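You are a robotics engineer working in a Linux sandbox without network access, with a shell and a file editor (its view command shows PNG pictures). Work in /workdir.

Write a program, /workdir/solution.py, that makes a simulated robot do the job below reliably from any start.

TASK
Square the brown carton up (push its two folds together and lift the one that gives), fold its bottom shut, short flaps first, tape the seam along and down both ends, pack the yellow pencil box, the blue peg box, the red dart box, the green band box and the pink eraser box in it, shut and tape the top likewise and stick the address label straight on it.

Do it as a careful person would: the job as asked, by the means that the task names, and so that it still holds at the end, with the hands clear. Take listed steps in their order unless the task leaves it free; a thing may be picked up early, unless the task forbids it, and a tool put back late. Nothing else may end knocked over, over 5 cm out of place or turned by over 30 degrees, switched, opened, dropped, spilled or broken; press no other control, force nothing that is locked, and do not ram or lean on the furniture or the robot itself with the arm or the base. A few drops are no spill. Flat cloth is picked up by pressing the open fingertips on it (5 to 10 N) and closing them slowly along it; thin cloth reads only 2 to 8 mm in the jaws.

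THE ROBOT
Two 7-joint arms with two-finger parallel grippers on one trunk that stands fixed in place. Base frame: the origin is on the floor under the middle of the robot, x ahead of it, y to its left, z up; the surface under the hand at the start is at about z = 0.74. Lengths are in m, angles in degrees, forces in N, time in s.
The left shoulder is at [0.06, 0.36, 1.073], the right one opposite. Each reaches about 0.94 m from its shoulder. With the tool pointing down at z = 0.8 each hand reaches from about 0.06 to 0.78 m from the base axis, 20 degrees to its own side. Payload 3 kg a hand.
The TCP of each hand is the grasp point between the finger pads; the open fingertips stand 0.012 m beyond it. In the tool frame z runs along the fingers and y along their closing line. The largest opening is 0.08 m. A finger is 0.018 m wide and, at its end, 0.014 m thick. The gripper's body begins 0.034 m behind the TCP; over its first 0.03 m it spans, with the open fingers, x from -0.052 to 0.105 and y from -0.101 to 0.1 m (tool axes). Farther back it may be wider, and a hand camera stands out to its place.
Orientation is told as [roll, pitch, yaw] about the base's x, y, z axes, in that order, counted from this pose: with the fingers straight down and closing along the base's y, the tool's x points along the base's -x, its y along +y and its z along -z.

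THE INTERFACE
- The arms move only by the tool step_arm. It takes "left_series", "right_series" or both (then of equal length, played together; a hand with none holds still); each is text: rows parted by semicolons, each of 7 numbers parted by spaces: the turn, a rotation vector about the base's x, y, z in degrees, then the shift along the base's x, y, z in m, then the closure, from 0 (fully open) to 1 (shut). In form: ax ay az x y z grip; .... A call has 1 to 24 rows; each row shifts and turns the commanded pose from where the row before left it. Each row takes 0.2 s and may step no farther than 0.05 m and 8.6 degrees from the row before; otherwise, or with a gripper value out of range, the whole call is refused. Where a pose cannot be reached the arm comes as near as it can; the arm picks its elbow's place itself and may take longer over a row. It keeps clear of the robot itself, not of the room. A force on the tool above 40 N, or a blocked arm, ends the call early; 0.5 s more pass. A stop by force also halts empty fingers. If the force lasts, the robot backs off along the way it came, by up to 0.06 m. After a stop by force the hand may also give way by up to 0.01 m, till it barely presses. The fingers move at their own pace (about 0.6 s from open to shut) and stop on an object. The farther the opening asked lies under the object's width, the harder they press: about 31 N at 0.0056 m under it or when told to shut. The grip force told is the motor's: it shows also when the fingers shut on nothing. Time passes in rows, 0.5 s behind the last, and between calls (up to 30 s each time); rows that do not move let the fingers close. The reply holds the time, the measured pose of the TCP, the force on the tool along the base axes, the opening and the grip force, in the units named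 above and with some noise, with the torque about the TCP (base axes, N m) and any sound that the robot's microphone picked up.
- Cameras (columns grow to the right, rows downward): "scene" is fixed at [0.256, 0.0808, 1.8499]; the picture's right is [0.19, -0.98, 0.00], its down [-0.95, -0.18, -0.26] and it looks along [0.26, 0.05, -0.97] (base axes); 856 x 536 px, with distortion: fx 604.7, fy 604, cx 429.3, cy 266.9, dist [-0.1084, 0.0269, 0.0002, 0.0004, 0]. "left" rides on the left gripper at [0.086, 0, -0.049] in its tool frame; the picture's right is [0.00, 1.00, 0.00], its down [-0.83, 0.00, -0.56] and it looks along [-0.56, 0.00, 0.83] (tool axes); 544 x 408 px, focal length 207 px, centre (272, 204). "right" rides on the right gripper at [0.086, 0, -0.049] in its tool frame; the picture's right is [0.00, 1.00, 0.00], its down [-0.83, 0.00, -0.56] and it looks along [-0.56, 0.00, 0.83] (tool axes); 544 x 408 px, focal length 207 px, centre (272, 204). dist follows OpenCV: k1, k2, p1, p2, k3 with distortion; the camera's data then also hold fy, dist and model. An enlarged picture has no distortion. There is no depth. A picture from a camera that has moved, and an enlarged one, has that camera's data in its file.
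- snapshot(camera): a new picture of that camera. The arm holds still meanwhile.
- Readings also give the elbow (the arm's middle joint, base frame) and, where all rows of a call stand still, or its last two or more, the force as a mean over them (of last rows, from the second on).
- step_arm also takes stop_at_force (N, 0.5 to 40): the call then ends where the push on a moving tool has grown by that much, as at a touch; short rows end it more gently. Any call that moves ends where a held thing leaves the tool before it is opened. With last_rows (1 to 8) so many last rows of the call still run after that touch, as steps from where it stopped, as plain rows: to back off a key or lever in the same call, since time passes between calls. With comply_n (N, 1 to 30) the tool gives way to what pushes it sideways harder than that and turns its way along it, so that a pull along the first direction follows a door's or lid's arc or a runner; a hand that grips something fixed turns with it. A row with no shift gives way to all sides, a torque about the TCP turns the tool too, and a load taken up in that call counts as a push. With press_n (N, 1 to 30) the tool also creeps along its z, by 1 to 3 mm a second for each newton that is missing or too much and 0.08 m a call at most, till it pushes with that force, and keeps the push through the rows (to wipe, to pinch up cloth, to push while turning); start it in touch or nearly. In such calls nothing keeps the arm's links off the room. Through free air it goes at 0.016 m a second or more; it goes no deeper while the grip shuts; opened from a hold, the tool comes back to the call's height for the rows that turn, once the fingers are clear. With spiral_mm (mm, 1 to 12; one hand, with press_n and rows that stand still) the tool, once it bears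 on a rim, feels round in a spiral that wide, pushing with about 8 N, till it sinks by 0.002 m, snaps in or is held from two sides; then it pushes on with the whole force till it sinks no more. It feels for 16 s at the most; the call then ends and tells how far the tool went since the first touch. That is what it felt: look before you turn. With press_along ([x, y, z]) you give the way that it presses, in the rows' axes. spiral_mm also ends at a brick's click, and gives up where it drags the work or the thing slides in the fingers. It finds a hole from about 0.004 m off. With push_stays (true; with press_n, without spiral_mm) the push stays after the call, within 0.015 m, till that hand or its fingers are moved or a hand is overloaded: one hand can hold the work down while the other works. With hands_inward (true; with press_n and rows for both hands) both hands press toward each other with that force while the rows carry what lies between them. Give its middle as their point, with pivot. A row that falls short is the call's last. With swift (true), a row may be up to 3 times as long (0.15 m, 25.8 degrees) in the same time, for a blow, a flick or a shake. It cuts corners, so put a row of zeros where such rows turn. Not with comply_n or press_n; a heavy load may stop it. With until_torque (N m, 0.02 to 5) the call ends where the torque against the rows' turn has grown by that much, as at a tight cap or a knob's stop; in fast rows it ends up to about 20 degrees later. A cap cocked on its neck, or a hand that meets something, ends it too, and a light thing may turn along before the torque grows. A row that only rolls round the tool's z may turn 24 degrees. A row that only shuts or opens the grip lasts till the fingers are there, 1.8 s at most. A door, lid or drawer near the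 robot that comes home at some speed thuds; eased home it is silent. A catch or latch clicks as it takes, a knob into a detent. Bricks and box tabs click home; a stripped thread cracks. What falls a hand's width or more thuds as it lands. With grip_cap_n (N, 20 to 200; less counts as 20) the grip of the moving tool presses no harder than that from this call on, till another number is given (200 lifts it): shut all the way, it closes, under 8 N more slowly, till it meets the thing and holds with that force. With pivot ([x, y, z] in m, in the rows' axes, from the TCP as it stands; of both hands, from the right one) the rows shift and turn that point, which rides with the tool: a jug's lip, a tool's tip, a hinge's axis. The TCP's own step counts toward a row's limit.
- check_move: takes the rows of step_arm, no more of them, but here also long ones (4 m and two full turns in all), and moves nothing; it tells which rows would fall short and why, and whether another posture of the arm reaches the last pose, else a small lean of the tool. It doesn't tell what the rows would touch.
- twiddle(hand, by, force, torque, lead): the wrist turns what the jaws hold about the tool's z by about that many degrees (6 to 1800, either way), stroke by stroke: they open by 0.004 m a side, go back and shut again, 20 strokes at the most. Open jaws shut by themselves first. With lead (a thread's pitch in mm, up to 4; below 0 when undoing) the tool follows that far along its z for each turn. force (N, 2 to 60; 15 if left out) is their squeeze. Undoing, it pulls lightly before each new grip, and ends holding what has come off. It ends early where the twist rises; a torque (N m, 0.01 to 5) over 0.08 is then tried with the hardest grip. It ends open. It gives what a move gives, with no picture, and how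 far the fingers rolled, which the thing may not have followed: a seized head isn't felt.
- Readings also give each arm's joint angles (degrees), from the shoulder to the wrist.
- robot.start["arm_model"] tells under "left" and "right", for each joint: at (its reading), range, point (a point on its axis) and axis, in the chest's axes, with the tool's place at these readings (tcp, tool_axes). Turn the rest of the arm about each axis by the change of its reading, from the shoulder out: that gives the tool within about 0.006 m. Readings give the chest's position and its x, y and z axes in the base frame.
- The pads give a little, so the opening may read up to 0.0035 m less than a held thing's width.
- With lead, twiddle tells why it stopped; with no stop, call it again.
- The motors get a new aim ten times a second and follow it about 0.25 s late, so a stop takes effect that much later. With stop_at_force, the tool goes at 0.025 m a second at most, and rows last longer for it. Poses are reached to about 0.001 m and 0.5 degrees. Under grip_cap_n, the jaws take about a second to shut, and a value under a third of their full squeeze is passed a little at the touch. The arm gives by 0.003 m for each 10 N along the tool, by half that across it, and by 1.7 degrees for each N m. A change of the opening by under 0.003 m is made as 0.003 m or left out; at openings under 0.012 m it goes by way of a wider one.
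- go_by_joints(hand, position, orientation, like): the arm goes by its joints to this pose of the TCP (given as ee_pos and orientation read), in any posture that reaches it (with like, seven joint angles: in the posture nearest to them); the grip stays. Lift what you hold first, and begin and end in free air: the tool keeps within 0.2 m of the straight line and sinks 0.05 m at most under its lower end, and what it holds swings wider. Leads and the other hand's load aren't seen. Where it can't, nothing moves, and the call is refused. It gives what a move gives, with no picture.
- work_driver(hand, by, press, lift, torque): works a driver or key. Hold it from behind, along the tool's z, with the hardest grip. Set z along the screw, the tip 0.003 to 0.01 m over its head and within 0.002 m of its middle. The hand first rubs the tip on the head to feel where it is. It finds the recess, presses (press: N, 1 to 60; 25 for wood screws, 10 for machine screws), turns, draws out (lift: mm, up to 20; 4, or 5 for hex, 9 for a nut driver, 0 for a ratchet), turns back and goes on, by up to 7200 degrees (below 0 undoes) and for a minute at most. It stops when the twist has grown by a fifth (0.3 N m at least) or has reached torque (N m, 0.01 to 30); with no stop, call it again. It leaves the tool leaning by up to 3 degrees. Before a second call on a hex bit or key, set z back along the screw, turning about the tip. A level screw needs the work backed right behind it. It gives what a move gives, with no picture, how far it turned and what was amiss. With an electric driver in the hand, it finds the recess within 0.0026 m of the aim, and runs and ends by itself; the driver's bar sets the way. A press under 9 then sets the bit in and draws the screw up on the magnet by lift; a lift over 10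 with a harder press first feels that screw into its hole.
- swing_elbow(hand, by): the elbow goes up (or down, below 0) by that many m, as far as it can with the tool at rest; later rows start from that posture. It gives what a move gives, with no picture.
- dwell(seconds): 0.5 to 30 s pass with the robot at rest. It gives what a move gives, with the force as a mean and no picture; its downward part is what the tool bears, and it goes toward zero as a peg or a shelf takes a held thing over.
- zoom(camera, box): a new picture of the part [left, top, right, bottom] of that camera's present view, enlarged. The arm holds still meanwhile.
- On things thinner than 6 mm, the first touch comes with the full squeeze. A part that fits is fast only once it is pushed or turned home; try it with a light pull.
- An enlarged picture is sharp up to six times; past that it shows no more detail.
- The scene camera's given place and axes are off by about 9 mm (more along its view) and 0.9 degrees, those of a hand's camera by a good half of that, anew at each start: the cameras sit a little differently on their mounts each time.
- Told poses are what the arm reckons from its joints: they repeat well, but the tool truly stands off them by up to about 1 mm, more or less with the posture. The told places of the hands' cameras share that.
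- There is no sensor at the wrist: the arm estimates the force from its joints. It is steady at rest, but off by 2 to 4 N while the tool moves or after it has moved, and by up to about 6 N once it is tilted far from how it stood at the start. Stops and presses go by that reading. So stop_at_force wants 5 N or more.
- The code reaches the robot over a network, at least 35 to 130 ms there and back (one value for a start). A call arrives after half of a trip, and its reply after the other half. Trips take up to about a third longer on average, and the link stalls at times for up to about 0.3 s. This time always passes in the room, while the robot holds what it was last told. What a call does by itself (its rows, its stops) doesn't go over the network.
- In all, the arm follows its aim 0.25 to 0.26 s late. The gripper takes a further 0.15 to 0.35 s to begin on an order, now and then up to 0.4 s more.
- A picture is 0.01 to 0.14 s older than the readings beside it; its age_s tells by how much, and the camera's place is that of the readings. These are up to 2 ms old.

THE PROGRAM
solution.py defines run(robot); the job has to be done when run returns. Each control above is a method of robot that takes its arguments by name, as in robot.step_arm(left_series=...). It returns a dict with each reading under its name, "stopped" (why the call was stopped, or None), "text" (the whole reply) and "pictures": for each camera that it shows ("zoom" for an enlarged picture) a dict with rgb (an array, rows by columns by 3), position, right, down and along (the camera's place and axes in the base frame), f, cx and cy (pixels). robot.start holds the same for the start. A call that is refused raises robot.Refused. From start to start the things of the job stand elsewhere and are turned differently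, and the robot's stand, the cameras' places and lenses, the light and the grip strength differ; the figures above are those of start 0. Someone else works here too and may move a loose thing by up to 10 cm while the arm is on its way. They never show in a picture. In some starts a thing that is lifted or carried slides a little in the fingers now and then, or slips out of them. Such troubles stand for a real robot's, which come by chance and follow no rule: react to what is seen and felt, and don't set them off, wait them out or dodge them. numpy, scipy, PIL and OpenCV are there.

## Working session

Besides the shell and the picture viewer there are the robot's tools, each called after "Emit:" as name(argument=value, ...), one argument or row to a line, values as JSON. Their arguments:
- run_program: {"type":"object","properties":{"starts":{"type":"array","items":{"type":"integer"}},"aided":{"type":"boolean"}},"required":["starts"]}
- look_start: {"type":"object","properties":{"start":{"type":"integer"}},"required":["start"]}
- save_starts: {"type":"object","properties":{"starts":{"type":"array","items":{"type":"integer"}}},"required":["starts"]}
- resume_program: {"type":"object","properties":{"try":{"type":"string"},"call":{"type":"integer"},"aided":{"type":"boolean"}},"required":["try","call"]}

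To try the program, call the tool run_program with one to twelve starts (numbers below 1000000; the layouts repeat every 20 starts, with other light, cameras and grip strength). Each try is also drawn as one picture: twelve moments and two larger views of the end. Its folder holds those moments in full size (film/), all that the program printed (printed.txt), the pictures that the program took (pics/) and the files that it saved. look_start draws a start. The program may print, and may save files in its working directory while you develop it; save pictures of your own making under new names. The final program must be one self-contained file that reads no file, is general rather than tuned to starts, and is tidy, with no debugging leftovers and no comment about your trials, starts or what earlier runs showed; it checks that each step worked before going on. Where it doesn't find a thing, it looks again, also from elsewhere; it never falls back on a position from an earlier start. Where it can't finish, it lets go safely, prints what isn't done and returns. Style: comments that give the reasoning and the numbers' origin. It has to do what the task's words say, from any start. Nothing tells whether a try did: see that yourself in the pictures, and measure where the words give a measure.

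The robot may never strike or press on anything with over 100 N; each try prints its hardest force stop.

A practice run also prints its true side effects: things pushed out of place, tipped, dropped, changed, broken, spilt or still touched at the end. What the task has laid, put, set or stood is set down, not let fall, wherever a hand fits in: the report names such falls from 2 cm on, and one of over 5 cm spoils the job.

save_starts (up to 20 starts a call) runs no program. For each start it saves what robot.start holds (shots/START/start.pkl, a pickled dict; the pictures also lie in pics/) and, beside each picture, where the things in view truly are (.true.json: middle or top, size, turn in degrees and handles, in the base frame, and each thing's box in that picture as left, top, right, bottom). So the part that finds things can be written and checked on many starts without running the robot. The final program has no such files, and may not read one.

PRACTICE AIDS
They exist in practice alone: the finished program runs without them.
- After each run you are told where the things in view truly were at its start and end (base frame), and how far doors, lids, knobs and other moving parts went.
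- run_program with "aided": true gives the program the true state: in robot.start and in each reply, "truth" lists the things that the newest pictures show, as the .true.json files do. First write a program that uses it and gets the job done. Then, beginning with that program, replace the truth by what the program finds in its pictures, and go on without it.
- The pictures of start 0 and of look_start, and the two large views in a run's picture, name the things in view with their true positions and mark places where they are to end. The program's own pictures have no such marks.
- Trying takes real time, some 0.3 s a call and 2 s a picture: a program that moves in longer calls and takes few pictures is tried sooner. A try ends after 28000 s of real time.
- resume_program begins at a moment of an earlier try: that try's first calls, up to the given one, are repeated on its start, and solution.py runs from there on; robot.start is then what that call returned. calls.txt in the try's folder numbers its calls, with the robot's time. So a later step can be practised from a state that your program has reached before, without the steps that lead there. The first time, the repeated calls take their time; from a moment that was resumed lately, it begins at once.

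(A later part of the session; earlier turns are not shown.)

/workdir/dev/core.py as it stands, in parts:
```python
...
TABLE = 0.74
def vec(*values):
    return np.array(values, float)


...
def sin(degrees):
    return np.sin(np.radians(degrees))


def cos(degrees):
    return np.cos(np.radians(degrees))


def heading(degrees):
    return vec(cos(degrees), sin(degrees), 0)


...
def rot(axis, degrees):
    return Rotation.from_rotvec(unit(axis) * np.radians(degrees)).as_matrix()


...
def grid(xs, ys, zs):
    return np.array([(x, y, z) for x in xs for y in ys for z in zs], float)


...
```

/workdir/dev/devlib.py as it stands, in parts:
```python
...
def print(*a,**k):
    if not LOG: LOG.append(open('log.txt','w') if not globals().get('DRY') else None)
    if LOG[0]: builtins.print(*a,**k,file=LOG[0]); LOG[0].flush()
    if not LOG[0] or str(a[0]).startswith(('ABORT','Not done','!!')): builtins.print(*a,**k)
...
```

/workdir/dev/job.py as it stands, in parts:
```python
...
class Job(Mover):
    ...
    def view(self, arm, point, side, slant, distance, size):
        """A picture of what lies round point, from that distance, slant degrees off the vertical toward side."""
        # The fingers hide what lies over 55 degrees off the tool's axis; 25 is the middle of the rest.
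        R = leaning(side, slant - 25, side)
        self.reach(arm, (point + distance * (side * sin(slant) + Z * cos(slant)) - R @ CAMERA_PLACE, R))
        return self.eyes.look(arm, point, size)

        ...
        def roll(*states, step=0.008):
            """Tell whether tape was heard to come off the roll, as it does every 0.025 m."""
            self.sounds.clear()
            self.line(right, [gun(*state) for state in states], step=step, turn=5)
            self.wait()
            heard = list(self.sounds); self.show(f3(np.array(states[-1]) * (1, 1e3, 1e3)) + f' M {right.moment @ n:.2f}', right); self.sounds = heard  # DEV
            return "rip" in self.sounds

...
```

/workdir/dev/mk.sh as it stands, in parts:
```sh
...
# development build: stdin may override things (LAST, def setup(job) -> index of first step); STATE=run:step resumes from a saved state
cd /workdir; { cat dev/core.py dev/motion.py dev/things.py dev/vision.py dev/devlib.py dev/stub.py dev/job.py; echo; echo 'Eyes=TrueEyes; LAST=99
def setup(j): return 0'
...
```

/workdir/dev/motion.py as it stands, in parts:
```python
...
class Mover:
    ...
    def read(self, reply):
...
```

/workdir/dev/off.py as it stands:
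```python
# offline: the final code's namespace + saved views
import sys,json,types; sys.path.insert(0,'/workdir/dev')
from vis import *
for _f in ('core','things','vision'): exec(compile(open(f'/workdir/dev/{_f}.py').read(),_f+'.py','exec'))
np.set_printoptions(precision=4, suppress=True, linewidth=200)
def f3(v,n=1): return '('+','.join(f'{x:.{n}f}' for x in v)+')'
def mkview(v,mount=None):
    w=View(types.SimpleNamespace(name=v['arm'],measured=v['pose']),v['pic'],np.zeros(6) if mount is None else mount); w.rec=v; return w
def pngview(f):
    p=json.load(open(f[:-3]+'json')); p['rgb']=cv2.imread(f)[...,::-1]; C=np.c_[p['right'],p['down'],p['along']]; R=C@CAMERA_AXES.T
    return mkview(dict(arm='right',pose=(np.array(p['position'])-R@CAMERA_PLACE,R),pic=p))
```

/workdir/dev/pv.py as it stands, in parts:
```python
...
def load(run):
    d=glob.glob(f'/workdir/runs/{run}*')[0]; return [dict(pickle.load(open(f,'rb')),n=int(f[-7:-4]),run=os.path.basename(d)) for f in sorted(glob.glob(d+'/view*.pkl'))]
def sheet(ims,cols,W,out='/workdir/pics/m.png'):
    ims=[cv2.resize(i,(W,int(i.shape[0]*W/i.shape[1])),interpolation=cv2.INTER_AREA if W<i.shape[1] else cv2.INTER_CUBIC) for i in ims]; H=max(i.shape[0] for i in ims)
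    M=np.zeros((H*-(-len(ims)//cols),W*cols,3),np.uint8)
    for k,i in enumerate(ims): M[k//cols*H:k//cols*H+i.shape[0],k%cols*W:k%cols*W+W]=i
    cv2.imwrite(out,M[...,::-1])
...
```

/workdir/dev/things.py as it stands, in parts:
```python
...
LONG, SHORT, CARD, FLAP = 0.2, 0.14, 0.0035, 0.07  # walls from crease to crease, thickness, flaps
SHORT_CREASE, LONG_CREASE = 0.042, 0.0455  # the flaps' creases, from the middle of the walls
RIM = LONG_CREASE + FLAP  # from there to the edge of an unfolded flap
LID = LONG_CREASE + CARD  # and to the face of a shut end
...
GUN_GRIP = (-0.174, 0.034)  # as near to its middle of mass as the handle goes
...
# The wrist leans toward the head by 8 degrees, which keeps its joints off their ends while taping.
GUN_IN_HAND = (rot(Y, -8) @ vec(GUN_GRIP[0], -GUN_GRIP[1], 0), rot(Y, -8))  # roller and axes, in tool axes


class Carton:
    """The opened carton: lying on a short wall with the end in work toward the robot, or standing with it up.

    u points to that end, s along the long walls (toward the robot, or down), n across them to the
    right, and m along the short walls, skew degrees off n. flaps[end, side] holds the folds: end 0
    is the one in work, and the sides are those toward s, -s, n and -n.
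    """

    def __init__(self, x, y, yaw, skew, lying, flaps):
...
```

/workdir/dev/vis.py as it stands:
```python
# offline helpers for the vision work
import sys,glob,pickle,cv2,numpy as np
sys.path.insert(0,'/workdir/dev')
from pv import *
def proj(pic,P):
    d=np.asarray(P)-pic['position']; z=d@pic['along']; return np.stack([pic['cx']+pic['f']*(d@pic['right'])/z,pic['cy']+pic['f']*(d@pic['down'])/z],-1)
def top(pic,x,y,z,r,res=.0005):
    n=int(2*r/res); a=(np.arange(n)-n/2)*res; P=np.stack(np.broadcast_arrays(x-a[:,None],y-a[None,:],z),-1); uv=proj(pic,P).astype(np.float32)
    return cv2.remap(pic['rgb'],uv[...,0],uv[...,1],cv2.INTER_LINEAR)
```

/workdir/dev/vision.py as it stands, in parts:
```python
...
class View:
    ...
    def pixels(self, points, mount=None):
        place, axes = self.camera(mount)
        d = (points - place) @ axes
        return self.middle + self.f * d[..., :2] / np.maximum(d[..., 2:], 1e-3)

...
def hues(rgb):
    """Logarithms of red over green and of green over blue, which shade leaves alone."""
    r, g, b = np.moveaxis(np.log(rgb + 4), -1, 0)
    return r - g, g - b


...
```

```bash
cd /workdir; ls runs/080_start11/view*.pkl | tail -3; python3 - <<'E'
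exec(open('/workdir/dev/off.py').read())
V=load('080_start11')
v=V[-1]
for k,t in v['truth'].items():
    if 'wall' in k or 'flap' in k or k=='brown carton': print(k,{a:t[a] for a in t if a in('centre','yaw','tilt','pivot','now','axis')})
ims=[tag(x['pic']['rgb'],str(x['n'])) for x in V[-2:]]
import glob
ims+=[cv2.imread(f)[...,::-1] for f in sorted(glob.glob('/workdir/runs/080_start11/pics/*.png'))[-1:]]
ims+=[cv2.imread(f)[...,::-1] for f in sorted(glob.glob('/workdir/runs/080_start11/film/*.png'))[-1:]]
sheet(ims,2,640)
E
```

```text
runs/080_start11/view024.pkl
runs/080_start11/view025.pkl
runs/080_start11/view026.pkl
brown carton {'centre': [0.531, 0.112, 0.844], 'yaw': -90.0, 'tilt': 90}
right top flap {'centre': [0.454, 0.04, 0.945], 'axis': [0.01, -1.0, 0.0], 'pivot': [0.49, 0.04, 0.945], 'now': 0.3}
right wall {'centre': [0.531, 0.04, 0.945], 'axis': [1.0, 0.01, 0.0], 'pivot': [0.531, 0.11, 0.944], 'now': 89.7}
front top flap {'centre': [0.45, 0.111, 0.844], 'axis': [0.0, -0.01, 1.0], 'pivot': [0.485, 0.112, 0.844], 'now': 1.0}
back top flap {'centre': [0.451, -0.032, 0.843], 'axis': [0.0, 0.01, -1.0], 'pivot': [0.486, -0.032, 0.843], 'now': 0.4}
back wall {'centre': [0.532, -0.031, 0.843], 'axis': [1.0, 0.01, 0.0], 'pivot': [0.532, -0.03, 0.943], 'now': 90.3}
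back bottom flap {'centre': [0.577, 0.005, 0.844], 'axis': [0.0, -0.01, 1.0], 'pivot': [0.578, -0.031, 0.843], 'now': 90.1}
front bottom flap {'centre': [0.577, 0.077, 0.844], 'axis': [0.0, 0.01, -1.0], 'pivot': [0.577, 0.113, 0.844], 'now': 90.3}
left bottom flap {'centre': [0.573, 0.041, 0.777], 'axis': [0.01, -1.0, 0.0], 'pivot': [0.573, 0.041, 0.742], 'now': 89.9}
```

View /workdir/pics/m.png

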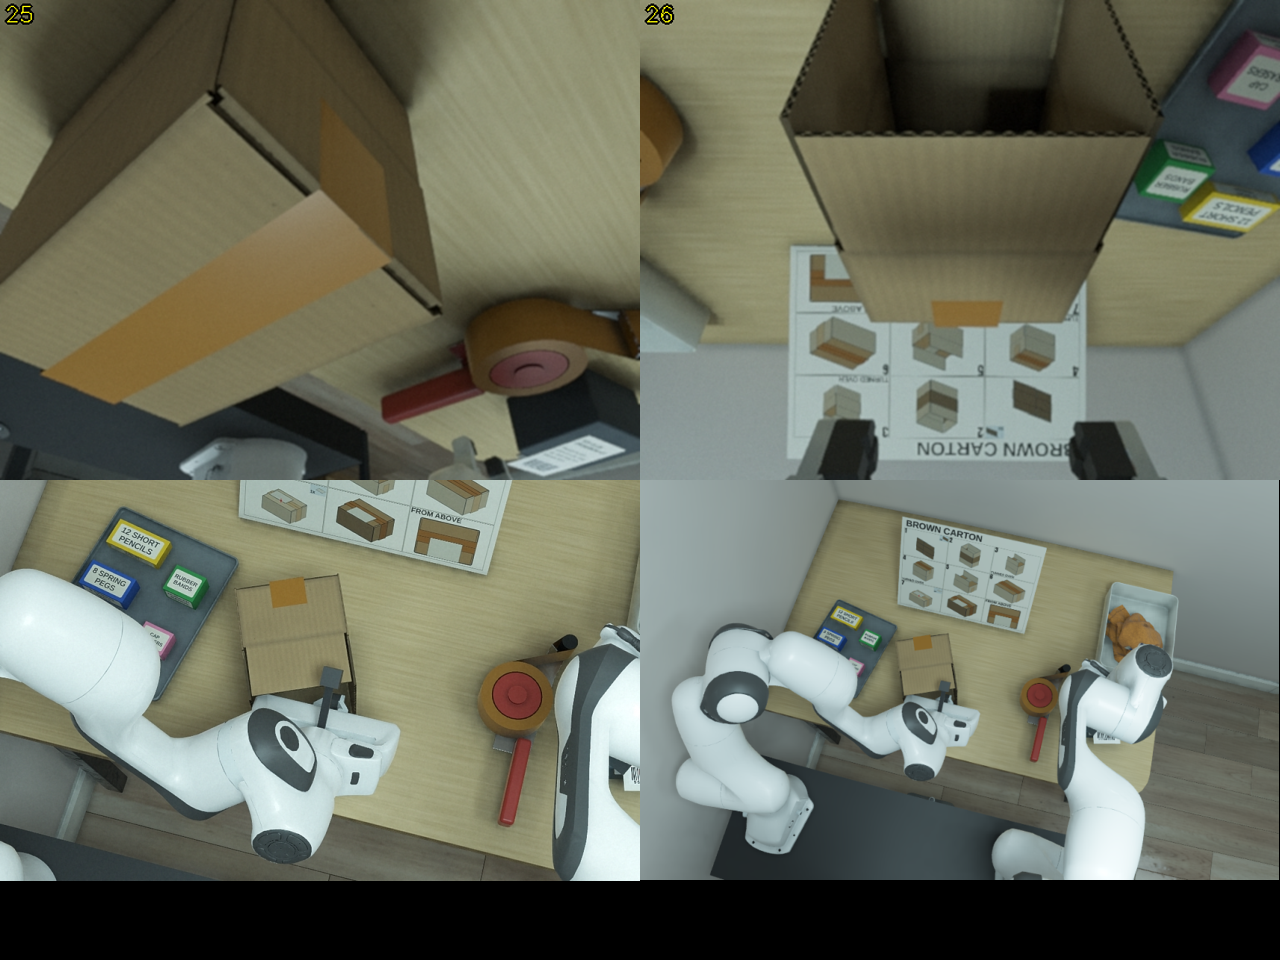

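```bash
cd /workdir; tail -12 runs/080_start11/calls.txt | cut -c1-330; cat runs/080_start11/printed.txt | tail -20 | cut -c1-300; ls runs/080_start11/film
```

```text
226 367.9 s go_by_joints
227 370.1 s go_by_joints
228 371.1 s go_by_joints
229 371.1 s zoom
230 372.6 s go_by_joints
231 375.2 s go_by_joints
232 377.9 s go_by_joints
233 379.6 s go_by_joints
234 381.3 s step_arm
235 382.5 s step_arm
236 383.5 s dwell
237 383.6 s zoom
ABORT the fingers missed the flap
00_0s.png
01_28s.png
02_48s.png
03_73s.png
04_90s.png
05_119s.png
06_142s.png
07_177s.png
08_210s.png
09_264s.png
10_312s.png
11_384s.png
```

```bash
cd /workdir; python3 - <<'E'
exec(open('/workdir/dev/off.py').read())
V=load('080_start13')
ims=[]
for v in V:
    if v.get('kind')=='gun':
        t=v['truth'].get('red tape gun'); print(v['n'],v['step'],v['answer'] and (f3(v['answer'][0],3),f3(v['answer'][1],2)), t and (t['centre'],t['yaw'],t.get('tilt'),t['size']))
        ims.append(tag(v['pic']['rgb'],str(v['n'])))
ims+=[cv2.imread(f)[...,::-1] for f in sorted(glob.glob('/workdir/runs/080_start13/pics/*.png'))[-1:]]
sheet(ims,4,400)
E
```

```text
17 tape the bottom ('(0.526,-0.309,0.768)', '(0.99,-0.14,0.00)') ([0.564, -0.296, 0.769], -8.0, 0, [0.307, 0.125, 0.058])
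19 tape the bottom ('(0.528,-0.344,0.768)', '(1.00,0.07,0.00)') ([0.563, -0.324, 0.769], 4.0, 0, [0.307, 0.125, 0.058])
20 tape the bottom ('(0.527,-0.329,0.768)', '(1.00,0.07,0.00)') ([0.562, -0.309, 0.769], 4.0, 0, [0.307, 0.125, 0.058])
22 tape the bottom ('(0.534,-0.358,0.768)', '(0.97,0.22,0.00)') ([0.565, -0.332, 0.769], 13.0, 0, [0.307, 0.125, 0.058])
23 tape the bottom ('(0.528,-0.329,0.768)', '(0.97,0.22,0.00)') ([0.559, -0.303, 0.769], 13.0, 0, [0.307, 0.125, 0.058])
53 tape the top None None
55 tape the top None None
```

View /workdir/pics/m.png

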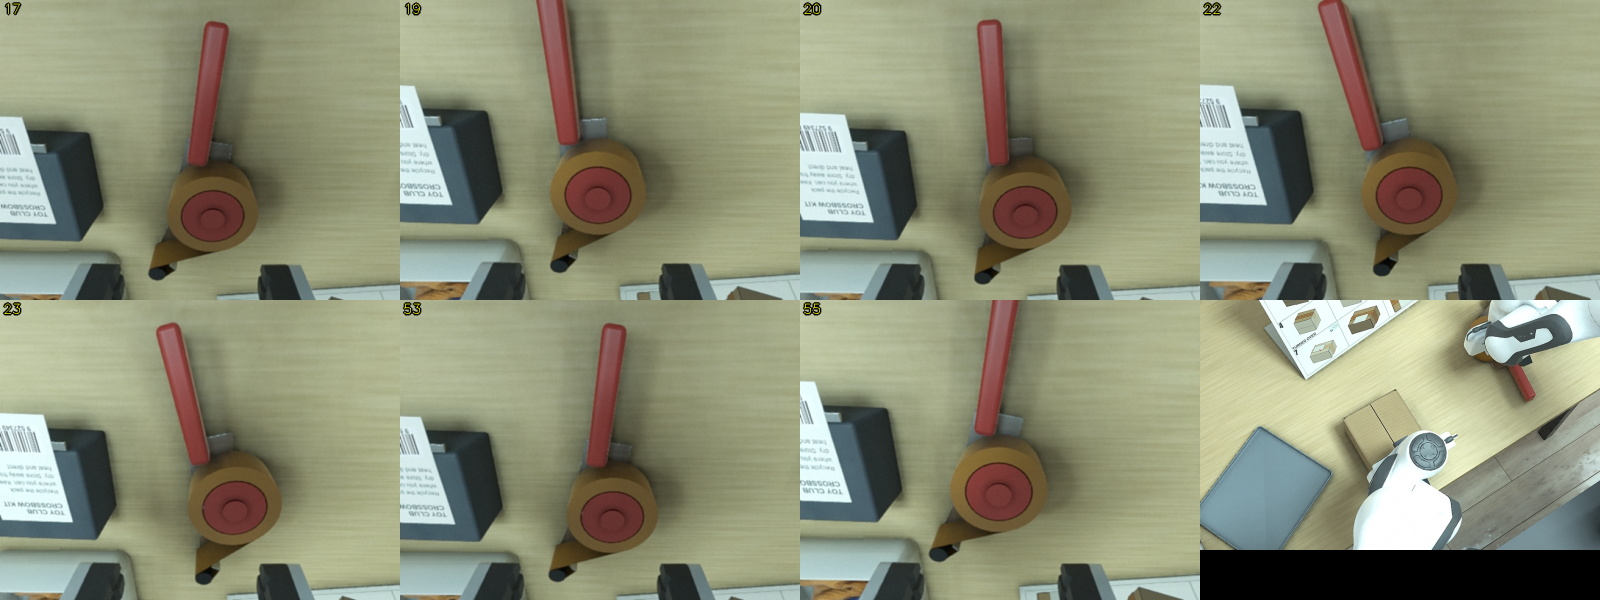

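```bash
cd /workdir
python3 dev/pv.py 080_start5 4 480 0:16
```

```text
(no output)
```

View /workdir/pics/m.png

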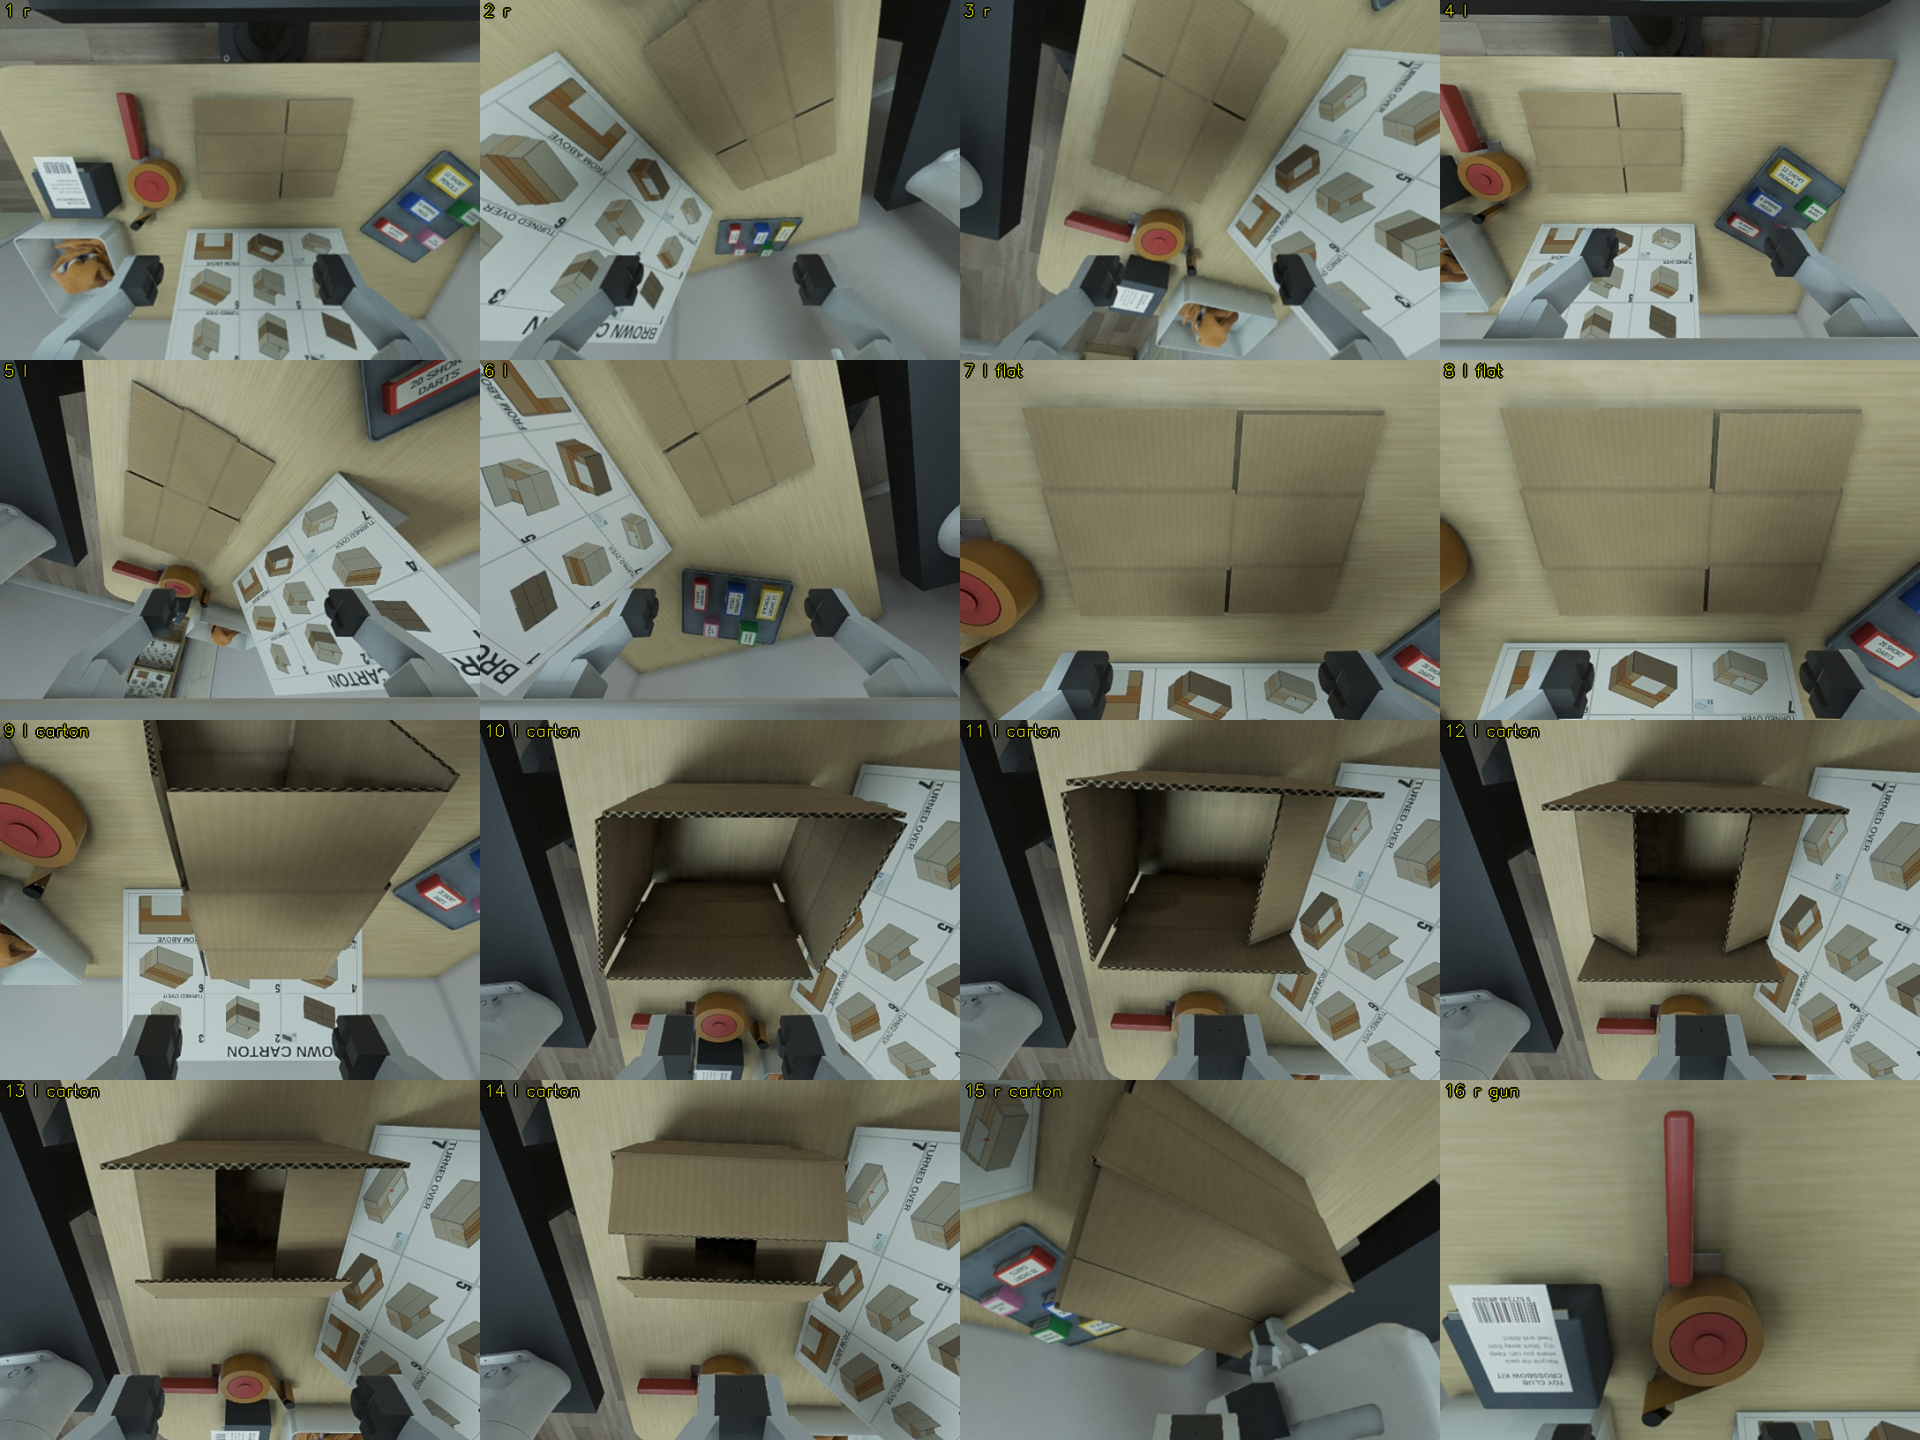

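```bash
cd /workdir; python3 - <<'E'
exec(open('/workdir/dev/off.py').read())
V=load('080_start5')
for k,t in V[6]['truth'].items():
    print(k,{a:t[a] for a in t if a not in('name','box')})
for r in ('080_start0','080_start11','080_start13','080_start18','077_start2','077_start10','077_start17','073_start6'):
    V=load(r); print(r,len(V),[ (round(V[i]['pic']['f'],2),V[i]['pic']['cx'],V[i]['pic']['cy']) for i in (0,3)], f3(V[0]['pic']['rgb'].mean((0,1)),0),f3(V[3]['pic']['rgb'].mean((0,1)),0))
print({k:v for k,v in V[6]['pic'].items() if k!='rgb'})
E
```

```text
yellow pencil box {'centre': [0.495, 0.38, 0.754], 'size': [0.094, 0.046, 0.02], 'yaw': 58.0, 'tilt': 0, 'foot_top_z': [0.744, 0.764]}
inside {'top': [0.388, 0.02, 0.813], 'size': [0.188, 0.128], 'yaw': -90.0}
blue peg box {'centre': [0.566, 0.333, 0.76], 'size': [0.08, 0.044, 0.032], 'yaw': 58.0, 'tilt': 0, 'foot_top_z': [0.744, 0.776]}
red dart box {'centre': [0.639, 0.29, 0.755], 'size': [0.09, 0.034, 0.022], 'yaw': 58.0, 'tilt': 0, 'foot_top_z': [0.744, 0.766]}
green band box {'centre': [0.582, 0.454, 0.761], 'size': [0.054, 0.046, 0.034], 'yaw': 58.0, 'tilt': 0, 'foot_top_z': [0.744, 0.778]}
pink eraser box {'centre': [0.667, 0.401, 0.757], 'size': [0.05, 0.04, 0.026], 'yaw': 58.0, 'tilt': 0, 'foot_top_z': [0.744, 0.77]}
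address label {'centre': [0.472, -0.485, 0.815], 'size': [0.076, 0.114, 0.0], 'yaw': -90.0, 'tilt': 0, 'foot_top_z': [0.814, 0.816]}
back wall {'centre': [0.428, -0.12, 0.751], 'moves': 'turns', 'axis': [-1.0, 0.0, 0.0], 'pivot': [0.428, -0.22, 0.749], 'now': 178.0, 'shut_open': [90.0, 0.0]}
back bottom flap {'centre': [0.347, -0.12, 0.751], 'handles': [[0.319, -0.152, 0.751]], 'moves': 'turns', 'axis': [0.0, -1.0, 0.0], 'pivot': [0.382, -0.12, 0.751], 'now': 0.0, 'shut_open': [90.0, 0.0]}
left wall {'centre': [0.428, 0.05, 0.748], 'moves': 'turns', 'axis': [-1.0, 0.0, 0.0], 'pivot': [0.428, -0.02, 0.749], 'now': 2.0, 'shut_open': [90.0, 0.0]}
front bottom flap {'centre': [0.347, 0.02, 0.742], 'handles': [[0.319, 0.052, 0.742]], 'moves': 'turns', 'axis': [0.0, 1.0, 0.0], 'pivot': [0.382, 0.02, 0.742], 'now': 0.0, 'shut_open': [90.0, 0.0]}
right wall {'centre': [0.428, -0.15, 0.744], 'moves': 'turns', 'axis': [-1.0, 0.0, 0.0], 'pivot': [0.428, -0.08, 0.743], 'now': 2.0, 'shut_open': [90.0, 0.0]}
left bottom flap {'centre': [0.351, 0.05, 0.748], 'handles': [[0.323, 0.028, 0.749]], 'moves': 'turns', 'axis': [0.0, -1.0, 0.03], 'pivot': [0.386, 0.05, 0.748], 'now': 0.0, 'shut_open': [90.0, 0.0]}
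back top flap {'centre': [0.509, -0.12, 0.751], 'handles': [[0.537, -0.12, 0.751]], 'moves': 'turns', 'axis': [0.0, 1.0, 0.0], 'pivot': [0.474, -0.12, 0.751], 'now': 0.0, 'shut_open': [90.0, 0.0]}
right bottom flap {'centre': [0.351, -0.15, 0.744], 'handles': [[0.323, -0.128, 0.743]], 'moves': 'turns', 'axis': [0.0, 1.0, -0.03], 'pivot': [0.386, -0.15, 0.744], 'now': -0.0, 'shut_open': [90.0, 0.0]}
front top flap {'centre': [0.509, 0.02, 0.742], 'handles': [[0.537, 0.02, 0.742]], 'moves': 'turns', 'axis': [0.0, -1.0, 0.0], 'pivot': [0.474, 0.02, 0.742], 'now': 0.0, 'shut_open': [90.0, 0.0]}
080_start0 52 [(206.9, 272.0, 204.0), (206.9, 272.0, 204.0)] (106,114,100) (120,127,110)
080_start11 26 [(206.9, 272.0, 204.0), (206.9, 272.0, 204.0)] (104,108,94) (104,108,96)
080_start13 55 [(206.9, 272.0, 204.0), (206.9, 272.0, 204.0)] (122,131,116) (109,125,118)
080_start18 31 [(206.9, 272.0, 204.0), (206.9, 272.0, 204.0)] (118,108,88) (111,115,104)
077_start2 18 [(206.9, 272.0, 204.0), (206.9, 272.0, 204.0)] (113,117,106) (109,118,109)
077_start10 41 [(206.9, 272.0, 204.0), (206.9, 272.0, 204.0)] (105,111,100) (115,120,106)
077_start17 49 [(206.9, 272.0, 204.0), (206.9, 272.0, 204.0)] (105,110,97) (119,126,114)
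073_start6 39 [(206.9, 272.0, 204.0), (206.9, 272.0, 204.0)] (117,125,114) (102,110,99)
{'position': array([ 0.4578, -0.0744,  1.0301]), 'right': array([-0.0033,  1.    ,  0.0001]), 'down': array([0.8735, 0.0029, 0.4869]), 'along': array([ 0.4869,  0.0017, -0.8735]), 'f': 292.0, 'cx': 272.0, 'cy': 251.3, 'age_s': 0.046}
```

```bash
cd /workdir; python3 - <<'E'
exec(open('/workdir/dev/off.py').read())
ims=[]
for r,ns in (('080_start18',(1,4,10)),('080_start13',(1,4,15))):
    V=load(r)
    for n in ns:
        v=mkview(V[n-1]); w,y=hues(cv2.GaussianBlur(v.rgb,(0,0),1.0))
        g=lambda a,lo,hi: np.repeat(np.clip((a-lo)/(hi-lo)*255,0,255).astype(np.uint8)[...,None],3,2)
        ims+=[v.rgb.astype(np.uint8),g(w,-.15,.3),g(y,-.1,.6)]
sheet(ims,6,320)
E
```

```text
(no output)
```

View /workdir/pics/m.png

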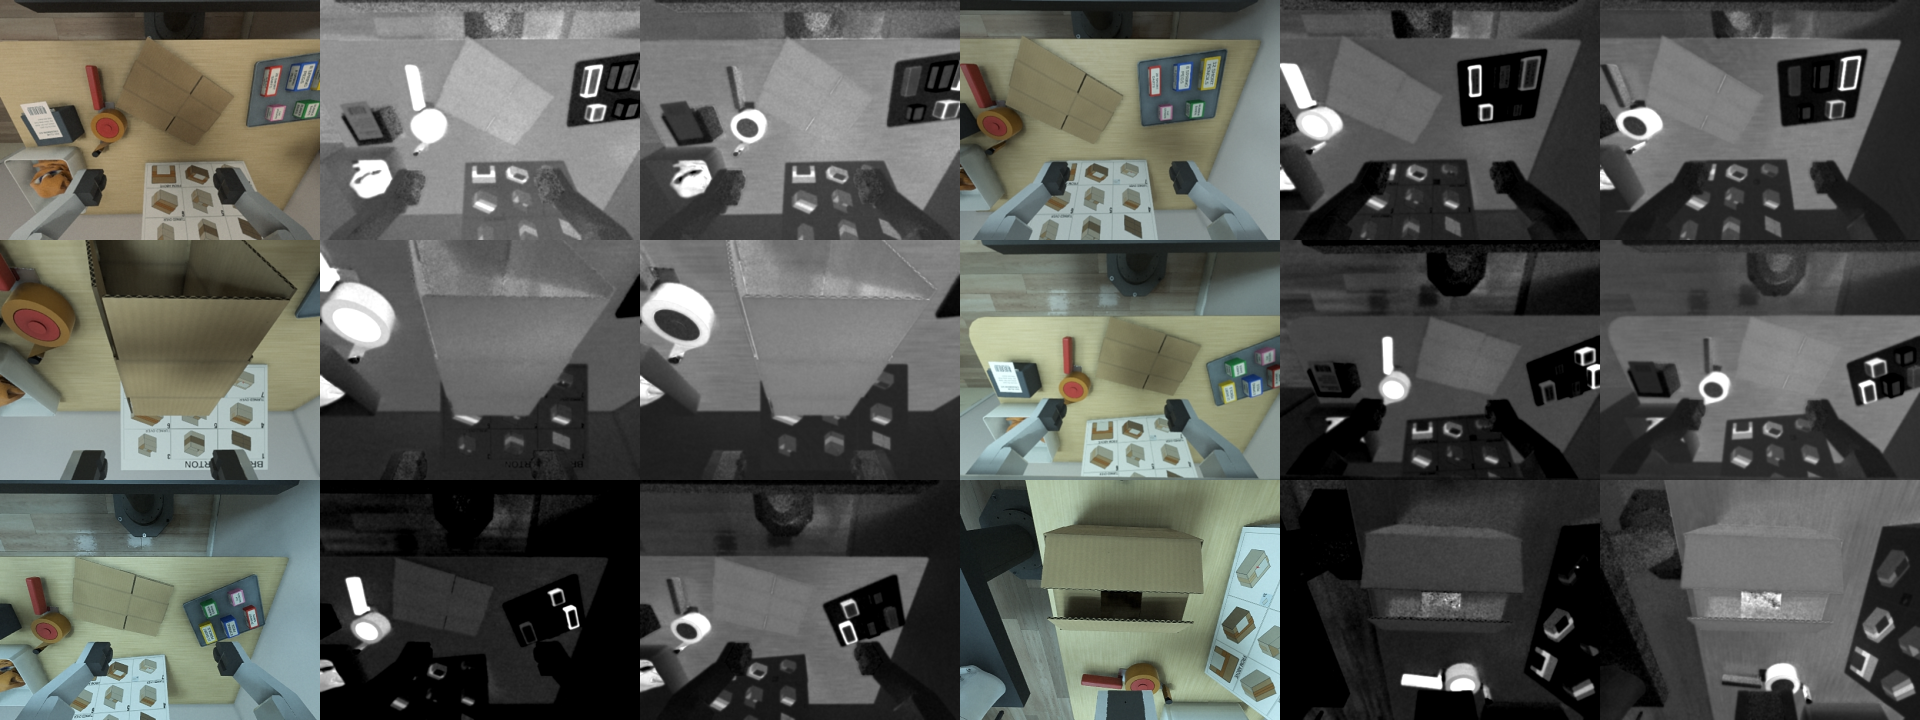

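```bash
cd /workdir; python3 - <<'E'
import re
t=open('dev/things.py').read()
a=t.index('class Carton:')
t=t[:a]+'''FLAT, LYING, STANDING = "flat", "lying", "standing"


class Carton:
    """The carton: flat or lying on a short wall, with the end in work toward the robot, or standing with it up.

    u points to that end, s along the long walls (when it stands, toward the robot), n across them (then
    to the right), and m along the short walls, skew degrees off n. flaps[end, side] holds the folds:
    end 0 is the one in work, and the sides are those toward s, -s, n and -n.
    """

    def __init__(self, x, y, yaw, skew, stance, flaps=np.zeros((2, 4))):
        self.x, self.y, self.yaw, self.skew, self.stance = x, y, yaw, skew, stance
        self.flaps = np.array(flaps, float)
        self.depth = LID - CARD / 2 if self.flaps[1].min() > 80 else RIM  # to the other end
        front = -heading(yaw)
        right = vec(-front[1], front[0], 0)
        if stance == STANDING:
            self.u, self.s, self.n, height = Z, front, right, self.depth
        elif stance == LYING:
            self.u, self.s, self.n = front, right * sin(skew) - Z * cos(skew), right * cos(skew) + Z * sin(skew)
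            height = CARD + LONG / 2 * cos(skew)
        else:
            self.u, self.s, self.n, height = front, right, Z, CARD + SHORT / 2 * cos(skew)
        self.m = self.n * cos(skew) + self.s * sin(skew)
        self.centre = vec(x, y, TABLE + height)
        self.axes = np.c_[self.s, self.n, self.u]
        self.top = self.centre + self.u * LID

    def but(self, **changes):
        return Carton(**{**{k: getattr(self, k) for k in ("x", "y", "yaw", "skew", "stance", "flaps")}, **changes})

    def folded(self, sides, degrees):
        flaps = self.flaps.copy()
        flaps[0, sides] = degrees
        return self.but(flaps=flaps)

    def wall(self, side):
        """Middle of a wall's inner face, the way along it, its inward normal, its length and its flaps' crease."""
        k = 1 - 2 * (side % 2)
        if side < 2:
            outward = self.s * cos(self.skew) - self.n * sin(self.skew)
            return self.centre + k * self.s * LONG / 2, self.m, -k * outward, SHORT, SHORT_CREASE
        return self.centre + k * self.m * SHORT / 2, self.s, -k * self.n, LONG, LONG_CREASE

    def corners(self):
        reach = LID if self.flaps[0].min() > 80 else RIM
        box = grid((-LONG / 2 - CARD, LONG / 2 + CARD), (-SHORT / 2 - CARD, SHORT / 2 + CARD), (-self.depth, reach))
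        return self.centre + box @ np.array([self.s, self.m, self.u])

    def slabs(self):
        """Walls and flaps, each as a corner and the three edges from there."""
        slabs = []
        for side in range(4):
            middle, way, inward, length, crease = self.wall(side)
            slabs.append((middle - way * length / 2 - self.u * crease, way * length, self.u * 2 * crease, -inward * CARD))
            length -= 2 * SLIT[side // 2]
            for end, a in zip((self.u, -self.u), self.flaps[:, side]):
                slabs.append((middle - way * length / 2 + end * crease, way * length,
                              (end * cos(a) + inward * sin(a)) * FLAP, (end * sin(a) - inward * cos(a)) * CARD))
        return np.array(slabs)
'''
t=t.replace('''GUN_IN_HAND = (rot(Y, -8) @ vec(GUN_GRIP[0], -GUN_GRIP[1], 0), rot(Y, -8))  # roller and axes, in tool axes


FLAT''','''GUN_IN_HAND = (rot(Y, -8) @ vec(GUN_GRIP[0], -GUN_GRIP[1], 0), rot(Y, -8))  # roller and axes, in tool axes
FLAT''')
t=t.replace('RIM = LONG_CREASE','SLIT = [0.002, 0.002]  # short and long flaps end so far short of their walls\' folds\nRIM = LONG_CREASE')
open('dev/things.py','w').write(t)
E
cat > /tmp/edge.py <<'E'
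class Outline:
    """Points along those edges of some slabs that a view shows."""

    def __init__(self, view, slabs, spacing=0.006):
        self.view = view
        spots = []
        for k, sizes in enumerate(np.linalg.norm(slabs[:, 1:], axis=2)):
            for axis in np.flatnonzero(sizes > 2 * spacing):
                n = int(sizes[axis] / spacing)
                local = np.roll(grid((np.arange(n) + 0.5) / n, (0, 1), (0, 1)), axis, 1)
                spots.append(np.c_[np.tile((k, axis), (4 * n, 1)), local])
        spots = np.concatenate(spots)
        self.slab, axis, self.local = spots[:, 0].astype(int), spots[:, 1].astype(int), spots[:, 2:]
        points = self.points(slabs)
        keep = view.shows(points, slabs)
        self.slab, self.local, self.start = self.slab[keep], self.local[keep], points[keep]
        self.pixels = view.pixels(self.start)
        way = view.pixels(self.start + slabs[self.slab, 1 + axis[keep]] * 0.01) - self.pixels
        self.way = way / np.linalg.norm(way, axis=1, keepdims=True)
        self.normal = self.way[:, ::-1] * (1, -1)

    def points(self, slabs):
        return slabs[self.slab, 0] + np.einsum("ni,nij->nj", self.local, slabs[self.slab, 1:])
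E
python3 - <<'E'
exec(open('/workdir/dev/off.py').read())
V=load('080_start5')
def old(g): return Carton(g['x'],g['y'],g['yaw'],g['skew'],LYING if g['lying'] else STANDING,g['flaps'])
def wire(v,slabs,k=3):
    im=cv2.resize(v.rgb.astype(np.uint8),None,fx=k,fy=k,interpolation=cv2.INTER_CUBIC)
    return im
ims=[]
for n,box in ((7,(250,30,480,200)),(10,(110,80,340,250)),(14,(110,60,340,230)),(15,(90,0,320,170))):
    im=V[n-1]['pic']['rgb'][box[1]:box[3],box[0]:box[2]]; ims.append(np.clip(im*1.4,0,255).astype(np.uint8))
sheet(ims,2,800)
E
```

```text
(no output)
```

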